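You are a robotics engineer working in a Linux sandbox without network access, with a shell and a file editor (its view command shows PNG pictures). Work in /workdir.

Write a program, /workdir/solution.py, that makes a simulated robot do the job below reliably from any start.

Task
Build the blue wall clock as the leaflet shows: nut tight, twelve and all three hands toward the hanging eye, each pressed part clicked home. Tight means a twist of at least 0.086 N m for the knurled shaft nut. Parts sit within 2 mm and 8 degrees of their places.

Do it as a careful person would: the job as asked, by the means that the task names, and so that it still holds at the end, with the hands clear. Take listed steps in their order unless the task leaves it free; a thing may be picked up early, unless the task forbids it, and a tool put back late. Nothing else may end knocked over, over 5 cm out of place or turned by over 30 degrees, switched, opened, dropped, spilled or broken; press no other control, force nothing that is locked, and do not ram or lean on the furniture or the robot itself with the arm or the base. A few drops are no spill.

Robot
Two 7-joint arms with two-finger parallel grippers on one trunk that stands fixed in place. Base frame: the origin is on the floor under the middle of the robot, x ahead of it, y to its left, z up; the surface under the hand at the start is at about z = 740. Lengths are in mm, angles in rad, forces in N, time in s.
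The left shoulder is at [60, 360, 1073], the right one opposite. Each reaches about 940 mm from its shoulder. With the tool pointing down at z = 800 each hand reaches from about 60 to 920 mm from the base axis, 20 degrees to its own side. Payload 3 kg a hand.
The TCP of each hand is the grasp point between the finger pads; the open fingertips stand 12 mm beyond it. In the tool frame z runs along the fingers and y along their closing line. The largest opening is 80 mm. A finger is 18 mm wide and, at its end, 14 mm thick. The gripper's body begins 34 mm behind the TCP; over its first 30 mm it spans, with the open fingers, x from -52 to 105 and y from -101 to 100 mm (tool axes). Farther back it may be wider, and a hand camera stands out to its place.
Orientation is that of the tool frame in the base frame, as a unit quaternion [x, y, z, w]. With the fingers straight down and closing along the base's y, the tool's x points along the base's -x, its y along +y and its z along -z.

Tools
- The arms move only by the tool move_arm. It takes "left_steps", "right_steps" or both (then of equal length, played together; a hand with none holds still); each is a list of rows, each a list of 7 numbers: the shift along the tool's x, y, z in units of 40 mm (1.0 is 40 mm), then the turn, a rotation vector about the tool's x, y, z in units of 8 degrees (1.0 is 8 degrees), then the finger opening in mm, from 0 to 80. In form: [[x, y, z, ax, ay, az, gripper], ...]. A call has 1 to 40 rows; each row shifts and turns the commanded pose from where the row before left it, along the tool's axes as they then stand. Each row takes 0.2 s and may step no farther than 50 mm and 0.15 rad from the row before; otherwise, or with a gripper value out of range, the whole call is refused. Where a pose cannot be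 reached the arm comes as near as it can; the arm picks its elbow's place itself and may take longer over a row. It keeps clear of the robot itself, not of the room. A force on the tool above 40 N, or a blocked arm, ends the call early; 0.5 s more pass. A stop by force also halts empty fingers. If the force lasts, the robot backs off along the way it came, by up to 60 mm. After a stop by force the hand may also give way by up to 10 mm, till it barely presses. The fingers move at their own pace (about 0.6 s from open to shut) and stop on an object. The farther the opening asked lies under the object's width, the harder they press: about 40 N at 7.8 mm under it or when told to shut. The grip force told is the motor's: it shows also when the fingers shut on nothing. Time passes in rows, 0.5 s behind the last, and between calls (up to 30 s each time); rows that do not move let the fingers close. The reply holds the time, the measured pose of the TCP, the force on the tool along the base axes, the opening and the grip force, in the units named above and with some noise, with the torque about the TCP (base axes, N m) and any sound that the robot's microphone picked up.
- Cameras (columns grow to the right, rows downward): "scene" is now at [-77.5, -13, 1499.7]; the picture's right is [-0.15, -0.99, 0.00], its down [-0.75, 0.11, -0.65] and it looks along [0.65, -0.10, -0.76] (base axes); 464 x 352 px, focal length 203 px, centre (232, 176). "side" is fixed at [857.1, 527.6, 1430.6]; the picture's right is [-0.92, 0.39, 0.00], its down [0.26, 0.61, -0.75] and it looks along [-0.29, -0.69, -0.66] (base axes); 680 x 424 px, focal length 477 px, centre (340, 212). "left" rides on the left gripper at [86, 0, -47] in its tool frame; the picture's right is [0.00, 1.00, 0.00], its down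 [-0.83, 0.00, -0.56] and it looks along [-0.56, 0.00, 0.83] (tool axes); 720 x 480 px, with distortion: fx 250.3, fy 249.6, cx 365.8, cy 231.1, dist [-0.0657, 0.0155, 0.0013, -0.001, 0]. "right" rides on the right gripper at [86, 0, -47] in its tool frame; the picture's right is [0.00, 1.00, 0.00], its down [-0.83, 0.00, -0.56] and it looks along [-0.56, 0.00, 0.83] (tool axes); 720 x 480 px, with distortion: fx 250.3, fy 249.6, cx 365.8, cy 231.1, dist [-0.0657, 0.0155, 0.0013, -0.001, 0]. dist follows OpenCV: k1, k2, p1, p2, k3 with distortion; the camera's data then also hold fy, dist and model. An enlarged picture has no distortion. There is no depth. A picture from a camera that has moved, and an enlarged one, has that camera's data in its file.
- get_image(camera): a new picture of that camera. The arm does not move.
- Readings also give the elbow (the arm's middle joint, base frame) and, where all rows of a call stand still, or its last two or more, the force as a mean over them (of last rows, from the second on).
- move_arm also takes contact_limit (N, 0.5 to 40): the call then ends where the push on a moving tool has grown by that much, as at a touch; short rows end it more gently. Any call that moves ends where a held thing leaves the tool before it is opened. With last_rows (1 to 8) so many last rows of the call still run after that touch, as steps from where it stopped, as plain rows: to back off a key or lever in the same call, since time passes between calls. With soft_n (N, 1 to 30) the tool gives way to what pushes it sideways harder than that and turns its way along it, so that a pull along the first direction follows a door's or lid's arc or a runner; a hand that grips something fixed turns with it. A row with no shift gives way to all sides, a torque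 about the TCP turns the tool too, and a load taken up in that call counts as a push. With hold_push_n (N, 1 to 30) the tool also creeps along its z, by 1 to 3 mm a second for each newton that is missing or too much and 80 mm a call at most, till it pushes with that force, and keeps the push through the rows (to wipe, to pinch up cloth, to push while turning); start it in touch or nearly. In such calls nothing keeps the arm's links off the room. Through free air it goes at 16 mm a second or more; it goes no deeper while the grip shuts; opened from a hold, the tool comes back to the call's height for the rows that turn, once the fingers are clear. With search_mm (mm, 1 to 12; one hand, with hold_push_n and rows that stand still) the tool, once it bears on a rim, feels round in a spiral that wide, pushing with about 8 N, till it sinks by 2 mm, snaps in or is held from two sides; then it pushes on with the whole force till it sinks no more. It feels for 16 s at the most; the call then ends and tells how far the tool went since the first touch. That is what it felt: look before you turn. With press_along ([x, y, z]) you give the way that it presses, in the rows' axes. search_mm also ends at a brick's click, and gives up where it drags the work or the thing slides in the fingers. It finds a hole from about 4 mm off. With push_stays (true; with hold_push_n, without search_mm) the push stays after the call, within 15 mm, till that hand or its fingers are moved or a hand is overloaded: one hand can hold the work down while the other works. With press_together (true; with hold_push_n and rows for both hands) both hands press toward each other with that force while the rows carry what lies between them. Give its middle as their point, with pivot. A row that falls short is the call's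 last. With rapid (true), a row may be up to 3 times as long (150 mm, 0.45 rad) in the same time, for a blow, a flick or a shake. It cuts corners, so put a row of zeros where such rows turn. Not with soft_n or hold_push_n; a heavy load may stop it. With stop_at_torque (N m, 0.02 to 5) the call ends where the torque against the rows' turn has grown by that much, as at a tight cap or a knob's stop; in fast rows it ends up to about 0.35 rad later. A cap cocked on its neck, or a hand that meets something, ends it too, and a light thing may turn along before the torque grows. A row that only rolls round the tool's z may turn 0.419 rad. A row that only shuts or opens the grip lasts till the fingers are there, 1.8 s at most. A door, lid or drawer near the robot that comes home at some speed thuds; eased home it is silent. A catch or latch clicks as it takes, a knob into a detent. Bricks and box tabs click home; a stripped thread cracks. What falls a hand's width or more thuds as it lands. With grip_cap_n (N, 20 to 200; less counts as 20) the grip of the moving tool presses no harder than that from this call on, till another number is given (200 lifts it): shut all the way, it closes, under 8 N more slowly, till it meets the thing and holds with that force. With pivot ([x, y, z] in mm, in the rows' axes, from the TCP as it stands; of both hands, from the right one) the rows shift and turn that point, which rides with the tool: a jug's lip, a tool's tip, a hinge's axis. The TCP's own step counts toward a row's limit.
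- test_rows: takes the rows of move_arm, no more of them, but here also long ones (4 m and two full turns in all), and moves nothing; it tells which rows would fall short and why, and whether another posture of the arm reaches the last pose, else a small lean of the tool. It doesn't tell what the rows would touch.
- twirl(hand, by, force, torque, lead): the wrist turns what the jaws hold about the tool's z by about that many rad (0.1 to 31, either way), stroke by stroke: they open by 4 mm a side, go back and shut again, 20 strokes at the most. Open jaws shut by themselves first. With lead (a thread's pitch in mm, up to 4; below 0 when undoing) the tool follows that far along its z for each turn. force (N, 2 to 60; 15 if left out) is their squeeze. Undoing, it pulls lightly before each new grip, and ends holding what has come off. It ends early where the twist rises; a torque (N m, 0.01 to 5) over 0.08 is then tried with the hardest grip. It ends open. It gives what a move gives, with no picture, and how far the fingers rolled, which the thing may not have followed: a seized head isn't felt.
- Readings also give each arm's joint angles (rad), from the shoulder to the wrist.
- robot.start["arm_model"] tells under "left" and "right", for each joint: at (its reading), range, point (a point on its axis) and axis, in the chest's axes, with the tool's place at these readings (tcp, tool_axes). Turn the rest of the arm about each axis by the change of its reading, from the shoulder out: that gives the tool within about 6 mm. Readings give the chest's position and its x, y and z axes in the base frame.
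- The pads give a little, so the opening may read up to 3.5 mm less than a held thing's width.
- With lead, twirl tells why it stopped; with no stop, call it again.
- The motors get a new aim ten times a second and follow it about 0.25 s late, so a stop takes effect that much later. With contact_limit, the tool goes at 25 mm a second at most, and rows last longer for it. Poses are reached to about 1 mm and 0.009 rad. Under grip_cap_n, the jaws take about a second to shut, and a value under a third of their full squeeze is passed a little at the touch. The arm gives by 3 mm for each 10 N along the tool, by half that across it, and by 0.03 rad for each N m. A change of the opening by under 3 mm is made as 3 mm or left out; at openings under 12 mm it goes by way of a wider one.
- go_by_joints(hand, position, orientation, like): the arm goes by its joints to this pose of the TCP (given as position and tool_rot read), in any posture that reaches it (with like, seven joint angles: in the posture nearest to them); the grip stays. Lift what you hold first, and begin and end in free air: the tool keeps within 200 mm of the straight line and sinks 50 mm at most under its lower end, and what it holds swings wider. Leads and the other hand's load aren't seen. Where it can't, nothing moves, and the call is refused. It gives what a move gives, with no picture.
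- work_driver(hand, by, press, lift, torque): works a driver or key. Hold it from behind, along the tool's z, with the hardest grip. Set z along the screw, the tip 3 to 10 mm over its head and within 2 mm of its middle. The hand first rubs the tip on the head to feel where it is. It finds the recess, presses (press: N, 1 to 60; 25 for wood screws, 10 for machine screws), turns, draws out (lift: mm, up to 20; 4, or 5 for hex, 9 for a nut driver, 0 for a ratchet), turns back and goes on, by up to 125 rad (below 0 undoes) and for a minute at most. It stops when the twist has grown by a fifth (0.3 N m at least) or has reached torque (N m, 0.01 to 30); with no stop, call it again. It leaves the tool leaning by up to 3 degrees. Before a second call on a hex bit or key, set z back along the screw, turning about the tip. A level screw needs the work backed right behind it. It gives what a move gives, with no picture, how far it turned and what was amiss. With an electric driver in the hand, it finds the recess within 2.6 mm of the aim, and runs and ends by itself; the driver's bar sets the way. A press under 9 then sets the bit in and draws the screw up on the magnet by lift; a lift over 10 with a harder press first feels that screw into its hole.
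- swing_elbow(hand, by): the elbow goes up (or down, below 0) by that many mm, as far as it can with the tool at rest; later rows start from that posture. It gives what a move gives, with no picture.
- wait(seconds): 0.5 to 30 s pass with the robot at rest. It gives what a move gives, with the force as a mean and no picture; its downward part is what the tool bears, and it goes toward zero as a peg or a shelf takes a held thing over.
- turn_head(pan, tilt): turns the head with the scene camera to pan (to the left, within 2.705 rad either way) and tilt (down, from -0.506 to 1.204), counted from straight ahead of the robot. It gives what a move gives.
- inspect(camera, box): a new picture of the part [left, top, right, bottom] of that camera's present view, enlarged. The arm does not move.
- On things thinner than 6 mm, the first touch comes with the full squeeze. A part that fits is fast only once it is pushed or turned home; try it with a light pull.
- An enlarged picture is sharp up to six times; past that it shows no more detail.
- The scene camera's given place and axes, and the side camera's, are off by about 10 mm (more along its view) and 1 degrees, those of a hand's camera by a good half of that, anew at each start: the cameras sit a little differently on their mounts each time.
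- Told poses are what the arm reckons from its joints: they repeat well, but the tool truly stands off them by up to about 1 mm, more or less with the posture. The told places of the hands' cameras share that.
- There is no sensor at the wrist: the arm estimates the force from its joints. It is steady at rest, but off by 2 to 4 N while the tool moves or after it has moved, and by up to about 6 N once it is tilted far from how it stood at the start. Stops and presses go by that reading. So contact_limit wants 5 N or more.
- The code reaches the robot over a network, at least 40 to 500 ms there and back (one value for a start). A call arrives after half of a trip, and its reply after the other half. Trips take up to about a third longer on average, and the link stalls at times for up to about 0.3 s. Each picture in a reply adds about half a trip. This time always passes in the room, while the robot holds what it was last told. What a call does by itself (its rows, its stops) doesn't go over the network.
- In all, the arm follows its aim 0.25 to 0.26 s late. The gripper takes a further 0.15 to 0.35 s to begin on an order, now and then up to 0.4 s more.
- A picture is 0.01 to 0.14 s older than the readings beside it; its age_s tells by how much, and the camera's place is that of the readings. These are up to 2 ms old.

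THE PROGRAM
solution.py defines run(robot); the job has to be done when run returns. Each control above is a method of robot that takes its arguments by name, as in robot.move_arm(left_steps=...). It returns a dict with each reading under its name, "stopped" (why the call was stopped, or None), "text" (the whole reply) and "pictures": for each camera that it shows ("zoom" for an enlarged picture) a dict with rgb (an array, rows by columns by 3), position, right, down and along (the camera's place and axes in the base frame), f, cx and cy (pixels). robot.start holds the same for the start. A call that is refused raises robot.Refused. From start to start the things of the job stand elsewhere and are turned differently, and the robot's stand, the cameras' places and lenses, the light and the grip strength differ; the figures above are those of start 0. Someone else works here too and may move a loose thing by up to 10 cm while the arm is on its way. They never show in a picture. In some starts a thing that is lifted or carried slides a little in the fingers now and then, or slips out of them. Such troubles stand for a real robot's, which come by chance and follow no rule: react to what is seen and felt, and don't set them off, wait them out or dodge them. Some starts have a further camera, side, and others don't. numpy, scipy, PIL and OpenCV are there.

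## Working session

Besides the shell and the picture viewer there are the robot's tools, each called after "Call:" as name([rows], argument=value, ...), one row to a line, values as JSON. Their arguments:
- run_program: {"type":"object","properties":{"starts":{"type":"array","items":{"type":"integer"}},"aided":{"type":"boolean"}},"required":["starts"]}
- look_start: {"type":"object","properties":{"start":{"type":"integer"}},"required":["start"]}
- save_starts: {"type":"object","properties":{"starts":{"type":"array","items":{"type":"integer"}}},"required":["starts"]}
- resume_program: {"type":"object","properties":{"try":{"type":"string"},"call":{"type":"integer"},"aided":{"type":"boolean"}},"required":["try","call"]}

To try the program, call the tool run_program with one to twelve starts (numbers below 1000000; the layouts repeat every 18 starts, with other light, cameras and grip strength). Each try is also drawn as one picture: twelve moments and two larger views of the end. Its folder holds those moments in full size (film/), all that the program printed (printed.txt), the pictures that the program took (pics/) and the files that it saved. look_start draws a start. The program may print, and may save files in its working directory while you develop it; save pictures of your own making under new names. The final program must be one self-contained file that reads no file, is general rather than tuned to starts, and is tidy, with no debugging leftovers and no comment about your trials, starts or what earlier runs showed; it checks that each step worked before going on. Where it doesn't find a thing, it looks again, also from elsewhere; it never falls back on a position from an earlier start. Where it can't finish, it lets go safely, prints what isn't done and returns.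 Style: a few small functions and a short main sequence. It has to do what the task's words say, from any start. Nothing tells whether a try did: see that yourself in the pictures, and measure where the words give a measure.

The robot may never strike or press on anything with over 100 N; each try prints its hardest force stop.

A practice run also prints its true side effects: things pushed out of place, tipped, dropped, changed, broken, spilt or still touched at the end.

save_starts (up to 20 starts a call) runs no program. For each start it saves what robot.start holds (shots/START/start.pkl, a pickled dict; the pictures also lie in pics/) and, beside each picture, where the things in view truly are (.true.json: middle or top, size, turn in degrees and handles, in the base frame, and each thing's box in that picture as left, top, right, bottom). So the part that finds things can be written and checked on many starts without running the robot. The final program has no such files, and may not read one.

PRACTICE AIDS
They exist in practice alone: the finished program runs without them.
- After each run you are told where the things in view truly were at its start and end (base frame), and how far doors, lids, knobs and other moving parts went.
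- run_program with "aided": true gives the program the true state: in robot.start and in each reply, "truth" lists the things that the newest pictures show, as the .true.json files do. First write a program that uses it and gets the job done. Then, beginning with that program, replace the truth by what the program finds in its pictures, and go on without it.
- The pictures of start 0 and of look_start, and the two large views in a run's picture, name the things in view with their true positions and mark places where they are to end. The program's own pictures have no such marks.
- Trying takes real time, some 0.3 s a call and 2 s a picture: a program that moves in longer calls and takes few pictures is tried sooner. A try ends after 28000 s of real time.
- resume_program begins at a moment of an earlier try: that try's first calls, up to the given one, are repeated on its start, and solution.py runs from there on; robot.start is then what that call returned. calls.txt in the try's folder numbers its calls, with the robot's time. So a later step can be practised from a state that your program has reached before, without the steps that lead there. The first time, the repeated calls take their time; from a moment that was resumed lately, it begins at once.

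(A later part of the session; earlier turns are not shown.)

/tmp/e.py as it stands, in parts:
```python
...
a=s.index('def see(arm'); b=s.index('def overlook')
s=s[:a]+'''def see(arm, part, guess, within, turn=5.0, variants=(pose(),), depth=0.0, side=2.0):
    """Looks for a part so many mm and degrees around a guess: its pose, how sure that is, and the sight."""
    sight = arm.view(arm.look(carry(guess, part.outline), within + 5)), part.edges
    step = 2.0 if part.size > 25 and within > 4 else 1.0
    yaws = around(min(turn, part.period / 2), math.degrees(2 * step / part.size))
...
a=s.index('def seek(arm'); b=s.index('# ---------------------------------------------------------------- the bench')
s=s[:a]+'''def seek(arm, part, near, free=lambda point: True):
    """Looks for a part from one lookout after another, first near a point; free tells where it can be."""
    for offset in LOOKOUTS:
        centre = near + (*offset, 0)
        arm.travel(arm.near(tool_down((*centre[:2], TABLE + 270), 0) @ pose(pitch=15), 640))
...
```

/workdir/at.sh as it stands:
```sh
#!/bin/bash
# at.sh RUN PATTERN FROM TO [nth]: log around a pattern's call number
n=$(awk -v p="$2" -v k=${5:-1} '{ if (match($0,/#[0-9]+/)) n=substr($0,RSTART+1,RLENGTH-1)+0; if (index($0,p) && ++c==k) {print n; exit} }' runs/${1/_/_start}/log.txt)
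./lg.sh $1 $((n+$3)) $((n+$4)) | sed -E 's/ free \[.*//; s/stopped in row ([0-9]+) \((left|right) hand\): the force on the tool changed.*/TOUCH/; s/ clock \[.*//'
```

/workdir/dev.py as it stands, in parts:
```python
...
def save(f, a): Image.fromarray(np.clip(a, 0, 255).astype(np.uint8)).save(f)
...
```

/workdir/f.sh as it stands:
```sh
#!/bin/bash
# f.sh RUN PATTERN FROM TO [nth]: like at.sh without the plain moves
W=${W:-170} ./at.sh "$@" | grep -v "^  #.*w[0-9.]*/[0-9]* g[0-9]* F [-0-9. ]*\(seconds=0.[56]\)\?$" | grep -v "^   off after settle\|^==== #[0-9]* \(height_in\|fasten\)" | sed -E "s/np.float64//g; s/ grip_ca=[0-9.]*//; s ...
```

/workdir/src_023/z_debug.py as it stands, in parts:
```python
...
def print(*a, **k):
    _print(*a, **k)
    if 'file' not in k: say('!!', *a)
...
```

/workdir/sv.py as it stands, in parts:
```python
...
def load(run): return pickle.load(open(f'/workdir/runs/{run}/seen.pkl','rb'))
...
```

View /tmp/a.png

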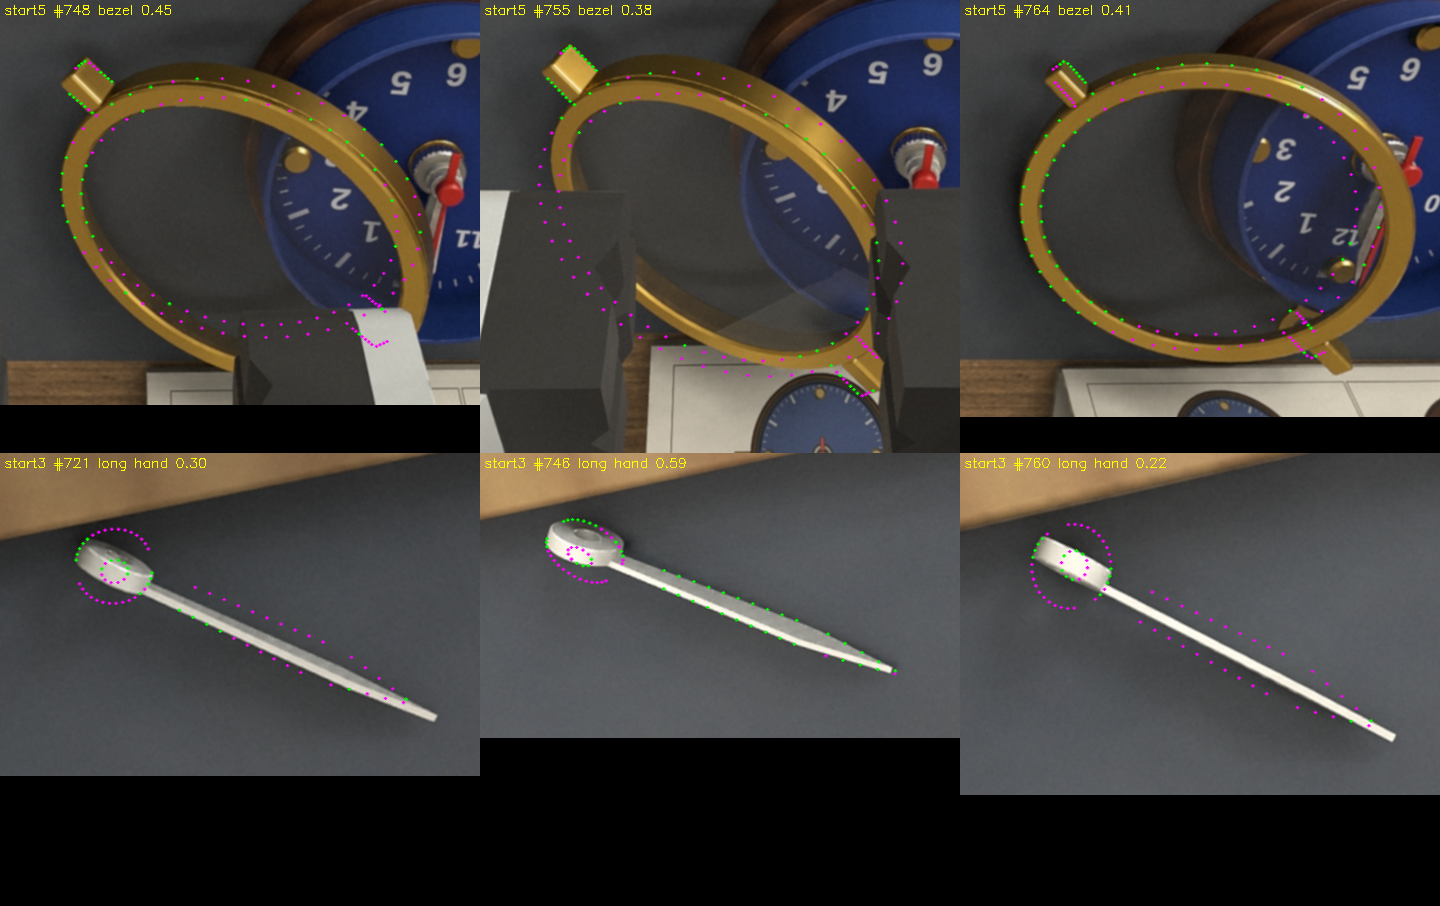

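```bash
cd /workdir && ./f.sh 023_8 "TRIAL stud at 6" 10 75 | cut -c1-150 | grep -v "UNWIND\|truth\|^====" | head -50; ./f.sh 023_4 "TRIAL stud at 12" 10 55 | cut -c1-150 | grep -v "UNWIND\|truth\|^====" | head -30; ls shots/9/pics runs/023_start9/film | head -30
```

```text
   grabbed [488.28 108.1 765.12 | -120.0] cost 52 left
hand#664 stud at 6 [4.35 -0.06 -8.59 | -90.1] q0.73 was [4.38 -0.04 -8.37 | -90.1]
likely#676 stud at 6 r130 [(0.6, 401, 218)]
see#677 seek stud at 6 [405.09 217.38 743.55 | -45.7 -88.4 0.4] q0.82 d[3.77 -0.85 -16.45 | -45.7 -88.4 0.4]
see#679 sight_up stud at 6 [404.34 216.52 747.23 | -82.8 -88.5 36.8] q0.88 d[-3.68 -1.14 -0.02 | 0.9 -0.5 0.7]
see#681 sight_up stud at 6 [404.92 217.66 746.38 | -134.2 -88.3 88.4] q0.91 d[0.88 1.19 -0.4 | 0.8 -1.1 -0.2]
see#683 sight_up stud at 6 [405.5 216.88 746.28 | -134.8 -87.7 89.1] q0.93 d[-0.24 -0.09 0.62 | 0.0]
see#685 sight_up stud at 6 [405.14 216.95 746.45 | -134.8 -87.7 89.1] q0.96 d[-0.18 -0.2 -0.31 | -0.0]
  #687 l [411.1 212.3 755.3 | 134.2] w21.4/20 g0 F -0.2 0.3 -1.1 contact=8
  #688 l [410.9 212.2 755.3 | 134.2] w9.6/0 g41 F -0.2 0.6 -1.0
   grabbed [405.42 216.66 746.8 | -134.8 -87.7 89.1] cost 302 left
hand#690 stud at 6 [7.0 0.16 -8.76 | -93.8 87.3 86.2] q0.87 was [6.98 0.77 -8.53 | -94.1 87.3 85.9]
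  #699 r [431.1 -9.4 941.2 | 87.6] w14.1/14 g0 F -1.3 0.8 -0.3 contact=6
  #700 r [431.5 -9.4 941.3 | 87.6] w9.6/0 g41 F 1.5 0.9 -0.2
TRUTH stud at 6 [432.0, -8.0, 930.0] yaw -35.0 tilt 180 in tool [-1.42 -0.38 11.3 ]
   believed [430.77 -9.03 927.54 | 87.5] in tool [-0.34  0.83 13.76]
!! stud at 6: the fingers did not close on it
  #720 r [431.4 -9.0 941.2 | 87.7] w13.4/14 g0 F -1.9 3.6 1.2 contact=6
  #721 r [431.9 -9.0 941.3 | 87.7] w9.6/0 g41 F 1.0 4.0 0.9
TRUTH stud at 6 [432.0, -10.0, 929.0] yaw -33.0 tilt 180 in tool [ 1.05 -0.12 12.3 ]
   believed [431.2 -8.75 927.61 | 87.7] in tool [-0.17  0.73 13.69]
   grabbed [474.77 -107.94 764.88 | -60.0] cost 49 right
hand#397 stud at 12 [3.96 -0.04 -8.67 | -90.3] q0.7 was [3.99 0.31 -8.91 | -90.3]
likely#409 stud at 12 r130 [(0.74, 608, -155), (0.62, 749, -272), (0.62, 727, -262), (0.61, 712, -260), (0.59, 684, -266), (0.49, 663, -286)]
see#410 seek stud at 12 [613.19 -155.64 743.97 | -0.2 48.3 0.9] q0.93 d[4.22 -0.29 -16.03 | -0.2 48.3 0.9]
see#412 sight_up stud at 12 [612.3 -155.58 747.18 | -0.3 48.7 0.8] q0.91 d[-2.99 0.09 1.47 | -0.1]
see#414 sight_up stud at 12 [612.13 -155.27 747.17 | -0.9 48.4 0.3] q0.82 d[-0.11 0.3 -0.14 | -0.4]
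see#416 sight_up stud at 12 [612.34 -155.52 748.33 | -2.9 48.7 -0.9] q0.96 d[-1.06 0.03 0.91 | -0.0]
see#418 sight_up stud at 12 [612.49 -155.82 747.12 | -2.9 48.7 -0.9] q0.93 d[1.02 -0.28 -0.67 | -0.0]
  #421 r [618.7 -156.5 755.2 | 177.7] w21.4/20 g0 F 0.1 0.9 0.0 contact=8
  #422 r [618.8 -156.7 754.3 | 177.7] w9.6/0 g46 F 0.0 1.2 0.4
   grabbed [611.89 -155.75 746.65 | -2.9 48.7 -0.9] cost 704 right
hand#424 stud at 12 [6.85 0.04 -7.31 | 179.1 48.7 -1.2] q0.93 was [6.95 -0.65 -7.65 | 179.1 48.7 -1.3]
  #432 l [429.5 17.1 939.2 | -89.1 -41.3 -0.1] w14.4/14 g0 F -2.6 2.1 4.7 contact=6
  #433 l [429.4 17.1 939.1 | -89.0 -41.3 -0.2] w1.2/0 g46 F -2.4 2.4 4.5
TRUTH stud at 12 [430.0, 9.0, 927.0] yaw -153.0 tilt 138 in tool [ 1.88  0.51 14.44]
   believed [430.16 7.61 927.35 | -89.2 -41.2 0.1] in tool [ 0.6   0.65 15.1 ]
runs/023_start9/film:
00_0s.png
01_37s.png
02_81s.png
03_119s.png
04_183s.png
05_284s.png
06_409s.png
07_628s.png
08_732s.png
09_857s.png
10_1055s.png
11_1207s.png

shots/9/pics:
000_left.json
000_left.png
000_left.true.json
000_right.json
000_right.png
000_right.true.json
000_scene.json
000_scene.png
000_scene.true.json
000_side.json
000_side.png
000_side.true.json
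```

```bash
cd /workdir && python3 -c "
from PIL import Image
import glob
ims=[Image.open(f'shots/{k}/pics/000_scene.png').convert('RGB').resize((696,528)) for k in (9,3,8,12)]
o=Image.new('RGB',(1392,1056))
for i,m in enumerate(ims): o.paste(m,(i%2*696,i//2*528))
o.save('/tmp/a.png')
import json
print([(t['name'],t.get('middle') or t.get('centre'),t['size']) for t in (lambda j: j if isinstance(j,list) else j['things'])(json.load(open('shots/9/pics/000_scene.true.json')))])
"
```

```text
[('wooden clock case', [701.0, 29.0, 751.0], [136.0, 163.0, 23.0]), ('rubber shaft washer', [501.0, 265.0, 760.0], [21.0, 21.0, 2.0]), ('blue dial pan', [707.0, 220.0, 760.0], [128.0, 128.0, 28.0]), ('brass shaft washer', [510.0, 211.0, 760.0], [19.0, 19.0, 1.0]), ('quartz clock movement', [697.0, 349.0, 759.0], [56.0, 66.0, 37.0]), ('clock battery', [426.0, 389.0, 747.0], [50.0, 14.0, 14.0]), ('knurled shaft nut', [520.0, 157.0, 762.0], [17.0, 17.0, 6.0]), ('hour stud', [560.0, 47.0, 761.0], [11.0, 11.0, 11.0]), ('hour stud', [516.0, 47.0, 761.0], [11.0, 11.0, 11.0]), ('hour stud', [559.0, 3.0, 761.0], [11.0, 11.0, 11.0]), ('hour stud', [515.0, 3.0, 761.0], [11.0, 11.0, 11.0]), ('short clock hand', [529.0, -50.0, 760.0], [11.0, 41.0, 3.0]), ('long clock hand', [537.0, -105.0, 760.0], [10.0, 57.0, 3.0]), ('sweep hand', [532.0, -160.0, 761.0], [9.0, 70.0, 4.0]), ('glazed clock bezel', [690.0, -172.0, 747.0], [166.0, 134.0, 14.0]), ('washer board', [503.0, 255.0, 750.0], [260.0, 100.0, 21.0])]
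```

View /tmp/a.png

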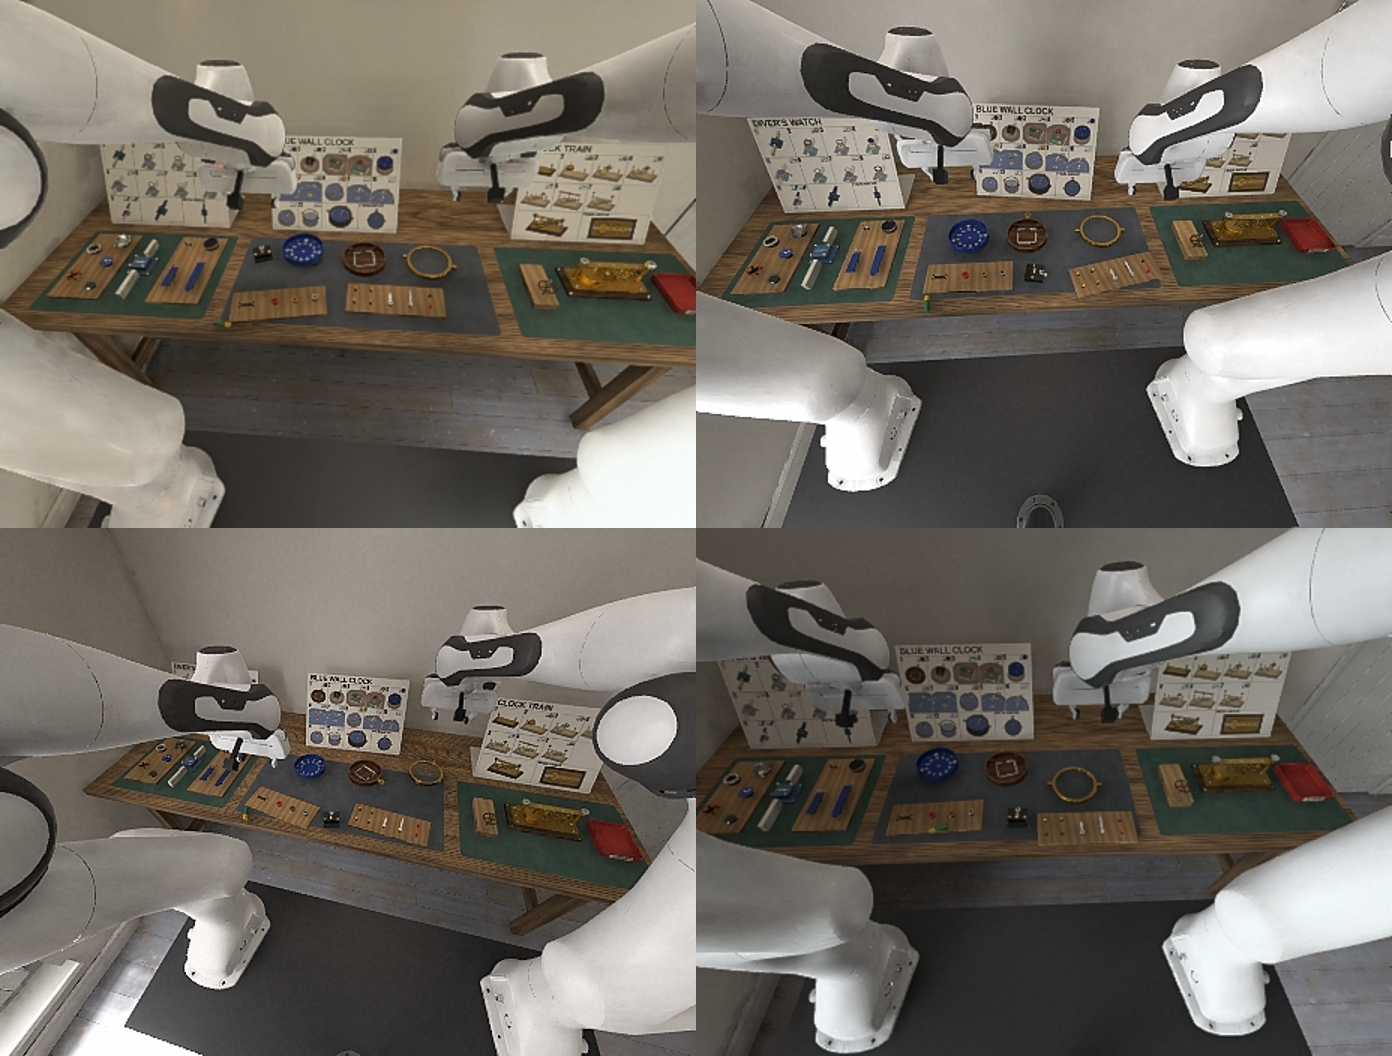

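```bash
cd /workdir && python3 sh.py 720 2 023_8r:967,999,1124 023_2r:$(./f.sh 023_2 "stud at 12: it is not seen" 0 12 | grep -o -m1 'likely#[0-9]*' | cut -d# -f2)
```

```text
(no output)
```

View /tmp/a.png

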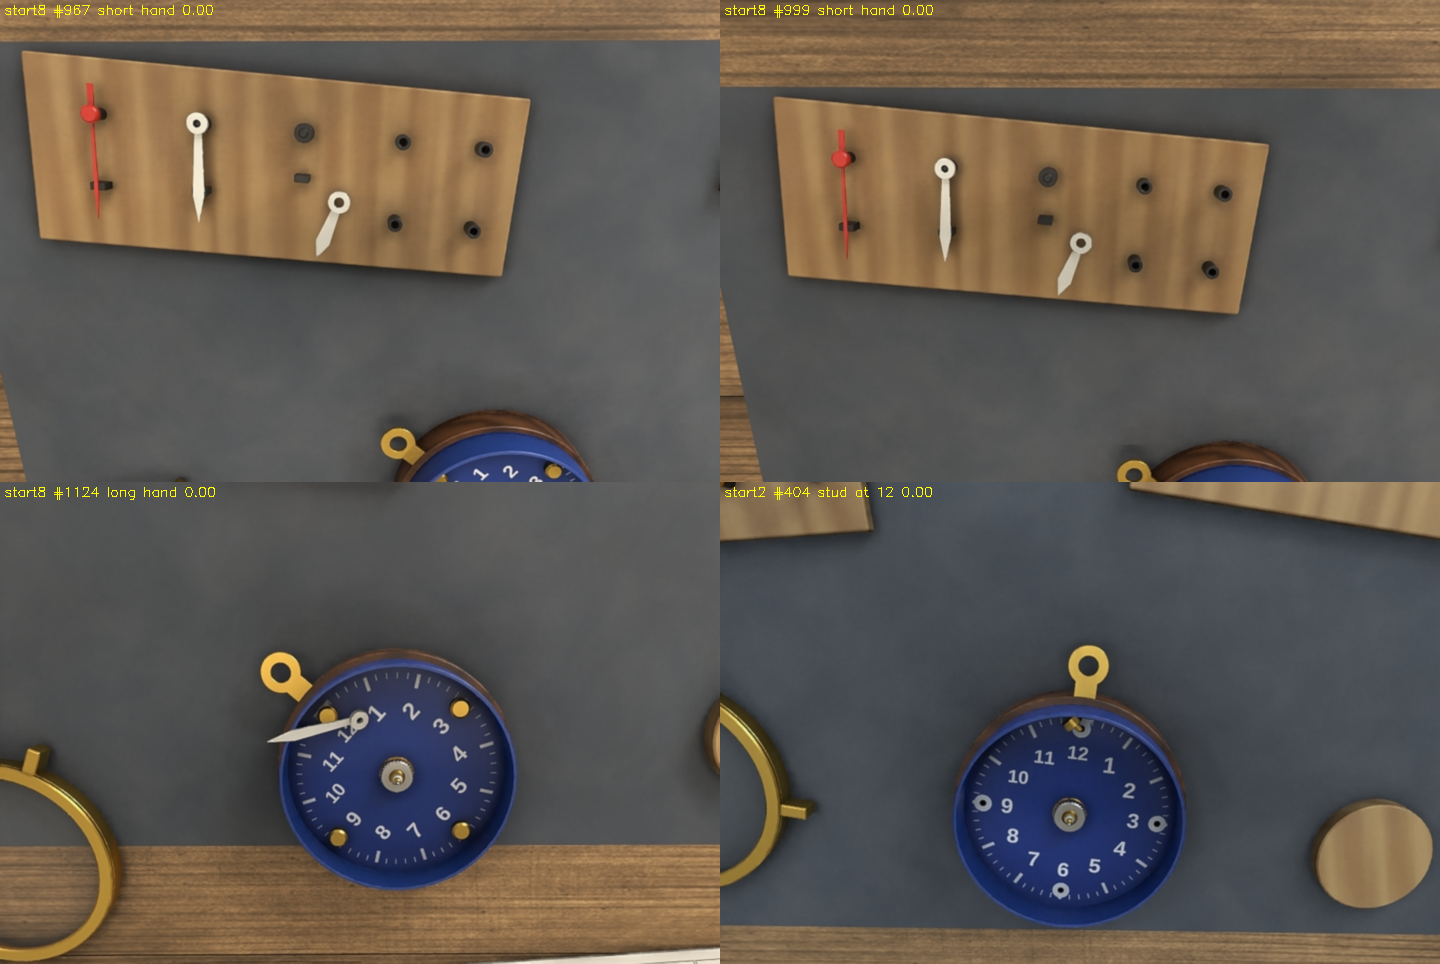

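```bash
cd /workdir && ./f.sh 023_7 "TRIAL stud at 9" 12 45 | cut -c1-150 | grep -v "UNWIND\|^====" | head -28; echo; ./f.sh 023_7 "bezel: the fingers did not" -9 60 | cut -c1-150 | grep -v "UNWIND\|^====" | head -40; ./f.sh 023_8 "bezel: the fingers did not" -9 20 | cut -c1-150 | grep -v "UNWIND\|^====" | head -20
```

```text
INJECT drop at row 5 of 11
!! stud at 9: injected
likely#687 stud at 9 r130 [(0.81, 539, 61), (0.76, 576, -1), (0.56, 515, 26), (0.49, 670, 36), (0.47, 666, 21), (0.17, 588, 48)]
see#688 seek stud at 9 [519.46 24.2 742.6 | 19.9 -49.9 -1.2] q0.8 d[3.91 -1.82 -17.4 | 19.9 -49.9 -1.2]
see#690 sight_up stud at 9 [518.8 25.11 745.5 | 17.9 -50.8 -0.5] q0.8 d[-2.02 1.04 -2.13 | 1.3 -0.9 0.8]
see#692 sight_up stud at 9 [519.99 25.29 744.55 | 17.9 -51.3 -0.5] q0.88 d[-0.01 -0.18 1.53 | 0.0 -0.5 0.0]
   truth []
see#694 sight_up stud at 9 [517.35 24.65 744.95 | 13.2 -50.7 3.2] q0.31 d[1.34 -0.05 -0.89 | -0.0]
!! stud at 9: it is not where it was
likely#700 stud at 9 r130 [(0.78, 577, 0), (0.78, 539, 62), (0.64, 513, 24), (0.15, 587, 50)]
see#701 seek stud at 9 [519.79 25.21 742.29 | 19.9 -50.2 -1.8] q0.9 d[5.97 1.12 -17.71 | 19.9 -50.2 -1.8]
see#703 sight_up stud at 9 [518.53 24.81 745.4 | 15.9 -50.5 1.3] q0.81 d[-1.54 -0.05 -3.01 | 2.6]
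see#705 sight_up stud at 9 [520.11 25.71 744.14 | 16.8 -50.6 1.5] q0.78 d[-0.15 0.39 2.17 | -0.6 -0.1 -0.9]
   truth []
see#707 sight_up stud at 9 [517.96 25.03 745.34 | 17.1 -50.2 1.1] q0.16 d[0.68 0.24 0.17 | -0.0]
!! stud at 9: it is not where it was
likely#713 stud at 9 r130 [(0.82, 577, -1), (0.75, 540, 61), (0.64, 514, 24), (0.17, 590, 50), (0.13, 639, 36)]

see#956 sight_up bezel [631.64 -213.72 739.69 | -124.8] q0.6 d[0.85 -3.21 -0.65 | -5.1]
see#958 sight_up bezel [631.98 -213.63 740.23 | -125.4] q0.4 d[-0.27 0.22 0.54 | -0.7]
  #961 r [586.8 -276.9 755.6 | 54.2] w20.1/20 g0 F -1.1 -0.5 2.0 contact=8
  #962 r [586.8 -276.9 755.6 | 54.2] w0.0/0 g26 F -1.2 -0.4 2.0
!! bezel: the fingers did not close on it
   truth []
see#969 sight_up bezel [631.68 -213.68 739.6 | -128.9] q0.64 d[0.06 -0.13 -0.67 | -3.3]
see#971 sight_up bezel [632.03 -214.03 740.47 | -128.3] q0.43 d[0.05 0.49 0.88 | 0.6]
  #973 r [583.2 -274.8 755.0 | 51.4] w20.1/20 g0 F 0.8 -1.7 2.2 contact=8
  #974 r [583.2 -274.8 755.0 | 51.4] w0.0/0 g27 F 0.8 -1.8 2.1
!! bezel: the fingers did not close on it
   truth []
see#981 sight_up bezel [631.69 -213.89 739.6 | -129.1] q0.67 d[0.2 -0.13 -0.79 | -0.7]
see#983 sight_up bezel [631.87 -213.82 740.43 | -129.1] q0.45 d[-0.17 0.09 0.83 | -0.0]
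  #987 r [582.5 -274.5 755.0 | 50.6] w20.1/20 g0 F -0.5 -1.1 1.8 contact=8
  #988 r [582.4 -274.5 754.9 | 50.6] w0.0/0 g28 F -0.6 -1.2 1.7
!! bezel: the fingers did not close on it
likely#995 bezel r130 [(0.34, 629, -210)]
see#996 seek bezel [632.16 -214.59 738.14 | 6.4 -1.2 -0.0] q0.84 d[2.33 -3.75 -21.86 | 6.4 -1.2 -0.0]
   truth []
see#998 sight_up bezel [631.99 -214.6 739.17 | -173.6 -0.3 0.7] q0.81 d[0.15 -0.0 1.03 | -0.1 -1.5 0.7]
see#1000 sight_up bezel [631.38 -214.67 740.76 | -173.4] q0.65 d[0.62 0.02 1.59 | 0.3 0.0 -0.9]
  #1002 r [552.9 -223.7 755.2 | 6.7] w20.1/20 g0 F -0.5 0.0 1.1 contact=8
  #1003 r [553.0 -223.8 755.2 | 6.7] w7.5/0 g35 F -0.4 -0.3 1.3
   grabbed [631.05 -214.86 740.92 | -173.4] cost 101 right
hand#1005 bezel [78.79 -0.09 -13.95 | 179.6] q0.77 was [78.53 -0.19 -14.34 | 180.0]
see#1008 see_clock dial [578.12 89.89 764.88 | -112.7] q0.84 d[0.02 -0.94 -1.31 | -0.1]
hand#1009 bezel [78.85 -0.01 -13.98 | 179.6] q0.57 was [78.79 -0.09 -13.95 | 179.6]
hand#1011 bezel [79.87 0.42 -14.37 | 180.0] q0.74 was [78.85 -0.01 -13.98 | 179.6]
  #1014 r [548.0 16.0 790.8 | 67.6] w7.5/0 g35 F -0.4 -1.2 2.2 contact=6 | TOUCH
   off after lower [-0.13 -0.04 2.62 | 0.2]
see#1018 see_clock dial [578.65 89.96 765.2 | -112.5] q0.5 d[-0.28 0.47 0.33 | 0.1]
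see#1019 height_in_seat bezel [578.81 89.83 776.09 | -112.4] q0.65 d[0.06 0.19 -0.81 | 0.1]
   check z 1.69
see#1021 see_clock dial [578.44 88.45 764.94 | -112.7] q0.73 d[1.48 0.38 -0.26 | -0.1]
see#1269 sight_up bezel [739.28 -110.03 739.89 | -89.1] q0.81 d[-3.62 1.69 -1.05 | 5.7]
see#1271 sight_up bezel [739.11 -110.96 741.1 | -88.1] q0.35 d[0.93 -0.19 1.21 | 0.9]
  #1276 r [742.7 -188.7 754.3 | 92.1] w19.8/20 g0 F -0.3 -0.2 0.5 contact=8
  #1277 r [742.8 -188.7 754.6 | 92.1] w0.0/0 g32 F -0.2 -0.4 0.5
!! bezel: the fingers did not close on it
   truth [('glazed clock bezel', [739.0, -111.0, 747.0], 156.0, 0)]
see#1284 sight_up bezel [738.54 -109.78 739.66 | -83.9] q0.85 d[-0.27 -0.72 -0.36 | 4.0]
see#1286 sight_up bezel [739.6 -108.76 739.63 | -83.5] q0.36 d[-0.9 1.16 -0.03 | 0.3]
  #1291 r [746.9 -187.8 754.2 | 96.1] w19.8/20 g0 F 0.1 1.4 0.9 contact=8
  #1292 r [746.9 -187.8 754.1 | 96.1] w0.0/0 g32 F -0.4 1.2 1.1
!! bezel: the fingers did not close on it
   truth [('glazed clock bezel', [739.0, -111.0, 747.0], 156.0, 0)]
```

```bash
cd /workdir && for r in runs/02[23]_start*; do echo -n "${r#runs/} "; grep -h "^see.*seek bezel" $r/log.txt | head -3 | sed -E 's/see(#[0-9]+) seek bezel (\[[^]]*\]) (q[0-9.]+).*/\1 \2 \3/' | tr '\n' ' '; grep -h -m1 "^see.*sight_up bezel" $r/log.txt | sed -E 's/see(#[0-9]+) sight_up bezel (\[[^]]*\]) (q[0-9.]+).*/ -> \2 \3/'; echo; done | grep .
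```

```text
022_start126 #70 [726.49 -312.08 739.56 | -89.2 0.0 -0.0] q0.82  -> [723.59 -310.29 740.21 | -89.2 0.0 -0.0] q1.00
022_start127 #68 [649.11 -227.48 738.89 | -59.8 0.0 -0.0] q0.86  -> [648.86 -227.35 739.68 | -59.6 0.0 -0.0] q0.93
022_start128 #84 [678.74 -29.08 740.00 | 81.2 0.0 -0.0] q0.78  -> [678.20 -28.83 740.35 | 80.5 0.0 -0.0] q1.00
022_start139 #70 [731.11 -75.75 740.56 | 70.3 0.0 -0.0] q0.35 #72 [737.71 -78.64 738.64 | 74.7 -0.0 0.0] q0.85  -> [737.66 -77.40 740.63 | -105.5 0.0 -0.0] q0.75
022_start141 #76 [732.18 -269.04 738.68 | 89.2 -0.0 0.0] q0.78  -> [730.23 -268.42 739.52 | 84.6 0.0 0.0] q0.96
022_start143 #72 [758.32 -147.89 741.59 | 10.5 -0.0 -0.0] q0.83  -> [759.38 -147.16 740.48 | -169.1 0.0 0.0] q0.77
022_start3 #77 [480.60 -242.18 740.18 | -41.9 0.0 0.0] q0.09 #78 [479.83 -327.70 740.25 | 66.7 -0.0 0.0] q0.12 #80 [568.60 -237.11 739.52 | 88.0 -0.0 0.0] q0.85 
022_start4 #75 [718.92 -328.34 740.33 | -36.0 -0.0 0.0] q0.82 
022_start5 #74 [773.80 -80.76 738.47 | 5.8 0.0 0.0] q0.70 
022_start7 #76 [635.18 -215.12 739.81 | 6.2 0.0 0.0] q0.77 
022_start8 #75 [739.70 -114.52 738.46 | -83.6 0.0 -0.0] q0.71 
022_start9 #120 [693.84 -173.02 739.43 | 75.3 -0.0 0.0] q0.81 
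023_start144 #70 [725.72 -309.68 740.21 | -88.5 0.0 -0.0] q0.73  -> [723.61 -309.32 739.59 | -89.0 0.0 -0.0] q0.99
023_start154 #74 [794.36 -226.00 738.82 | -45.5 0.0 -0.0] q0.72  -> [791.52 -224.39 739.95 | 134.2 -0.0 0.0] q0.89
023_start155 #75 [645.84 -149.94 739.90 | -44.7 0.0 -0.0] q0.11 #76 [632.05 -221.94 740.05 | 10.7 0.0 0.0] q0.08 #78 [734.10 -150.29 738.74 | -40.8 0.0 -0.0] q0.68  -> [736.24 -150.05 739.52 | 139.4 -0.0 0.0] q0.88
023_start159 #77 [733.45 -268.10 739.70 | 83.6 -0.0 -0.0] q0.68  -> [730.21 -267.60 739.99 | -95.7 0.0 -0.0] q0.79
023_start2 #74 [588.43 -26.52 740.72 | -44.0 0.0 0.0] q0.09 #76 [678.91 -26.62 737.53 | 80.6 -0.0 0.0] q0.79 #785 [663.63 104.58 765.58 | 80.1 -19.3 -0.3] q0.97  -> [678.59 -26.93 739.15 | 80.8 -0.0 0.0] q0.89
023_start3 #77 [480.67 -241.75 740.50 | -41.8 -0.0 -0.0] q0.08 #78 [480.05 -327.70 739.85 | 66.8 -0.0 0.0] q0.12 #80 [568.68 -237.03 739.34 | 88.0 -0.0 0.0] q0.84  -> [567.30 -237.15 739.88 | -92.1 -0.0 -0.0] q0.97
023_start4 #75 [718.17 -328.27 740.52 | 22.6 -0.0 -0.0] q0.82  -> [717.03 -325.99 740.46 | -156.9 -0.0 0.0] q0.96
023_start5 #74 [774.07 -81.05 739.28 | 5.8 0.0 0.0] q0.73 #748 [741.91 69.27 747.53 | 46.6 -1.9 15.3] q0.45 #749 [742.09 69.19 747.09 | 47.0 -2.7 15.1] q0.45  -> [774.63 -79.06 740.50 | -174.2 0.0 -0.0] q0.80
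023_start6 #70 [735.52 -154.47 740.84 | -51.5 0.0 0.0] q0.91  -> [733.00 -154.94 740.83 | 128.1 -0.0 0.0] q0.69
023_start7 #78 [634.85 -214.56 740.34 | 60.3 -0.0 0.0] q0.72 #996 [632.16 -214.59 738.14 | 6.4 -1.2 -0.0] q0.84  -> [631.64 -213.72 739.69 | -124.8 0.0 -0.0] q0.60
023_start8 #75 [737.30 -113.50 740.94 | 85.2 0.0 -0.0] q0.70 #1313 [736.17 -113.91 741.28 | -24.2 0.5 -0.1] q0.86 #1339 [734.11 92.18 787.26 | -52.0 9.7 -12.8] q0.67  -> [739.28 -110.03 739.89 | -89.1 -0.0 -0.0] q0.81
023_start9 #120 [693.17 -172.76 740.41 | 75.2 -0.0 0.0] q0.79  -> [689.61 -170.38 739.91 | -105.0 0.0 -0.0] q0.86
```

```bash
cd /workdir && python3 sh.py 460 3 022_4:75 022_8:75 023_7:78 023_8:75 023_7:956 023_8:1269
```

```text
(no output)
```

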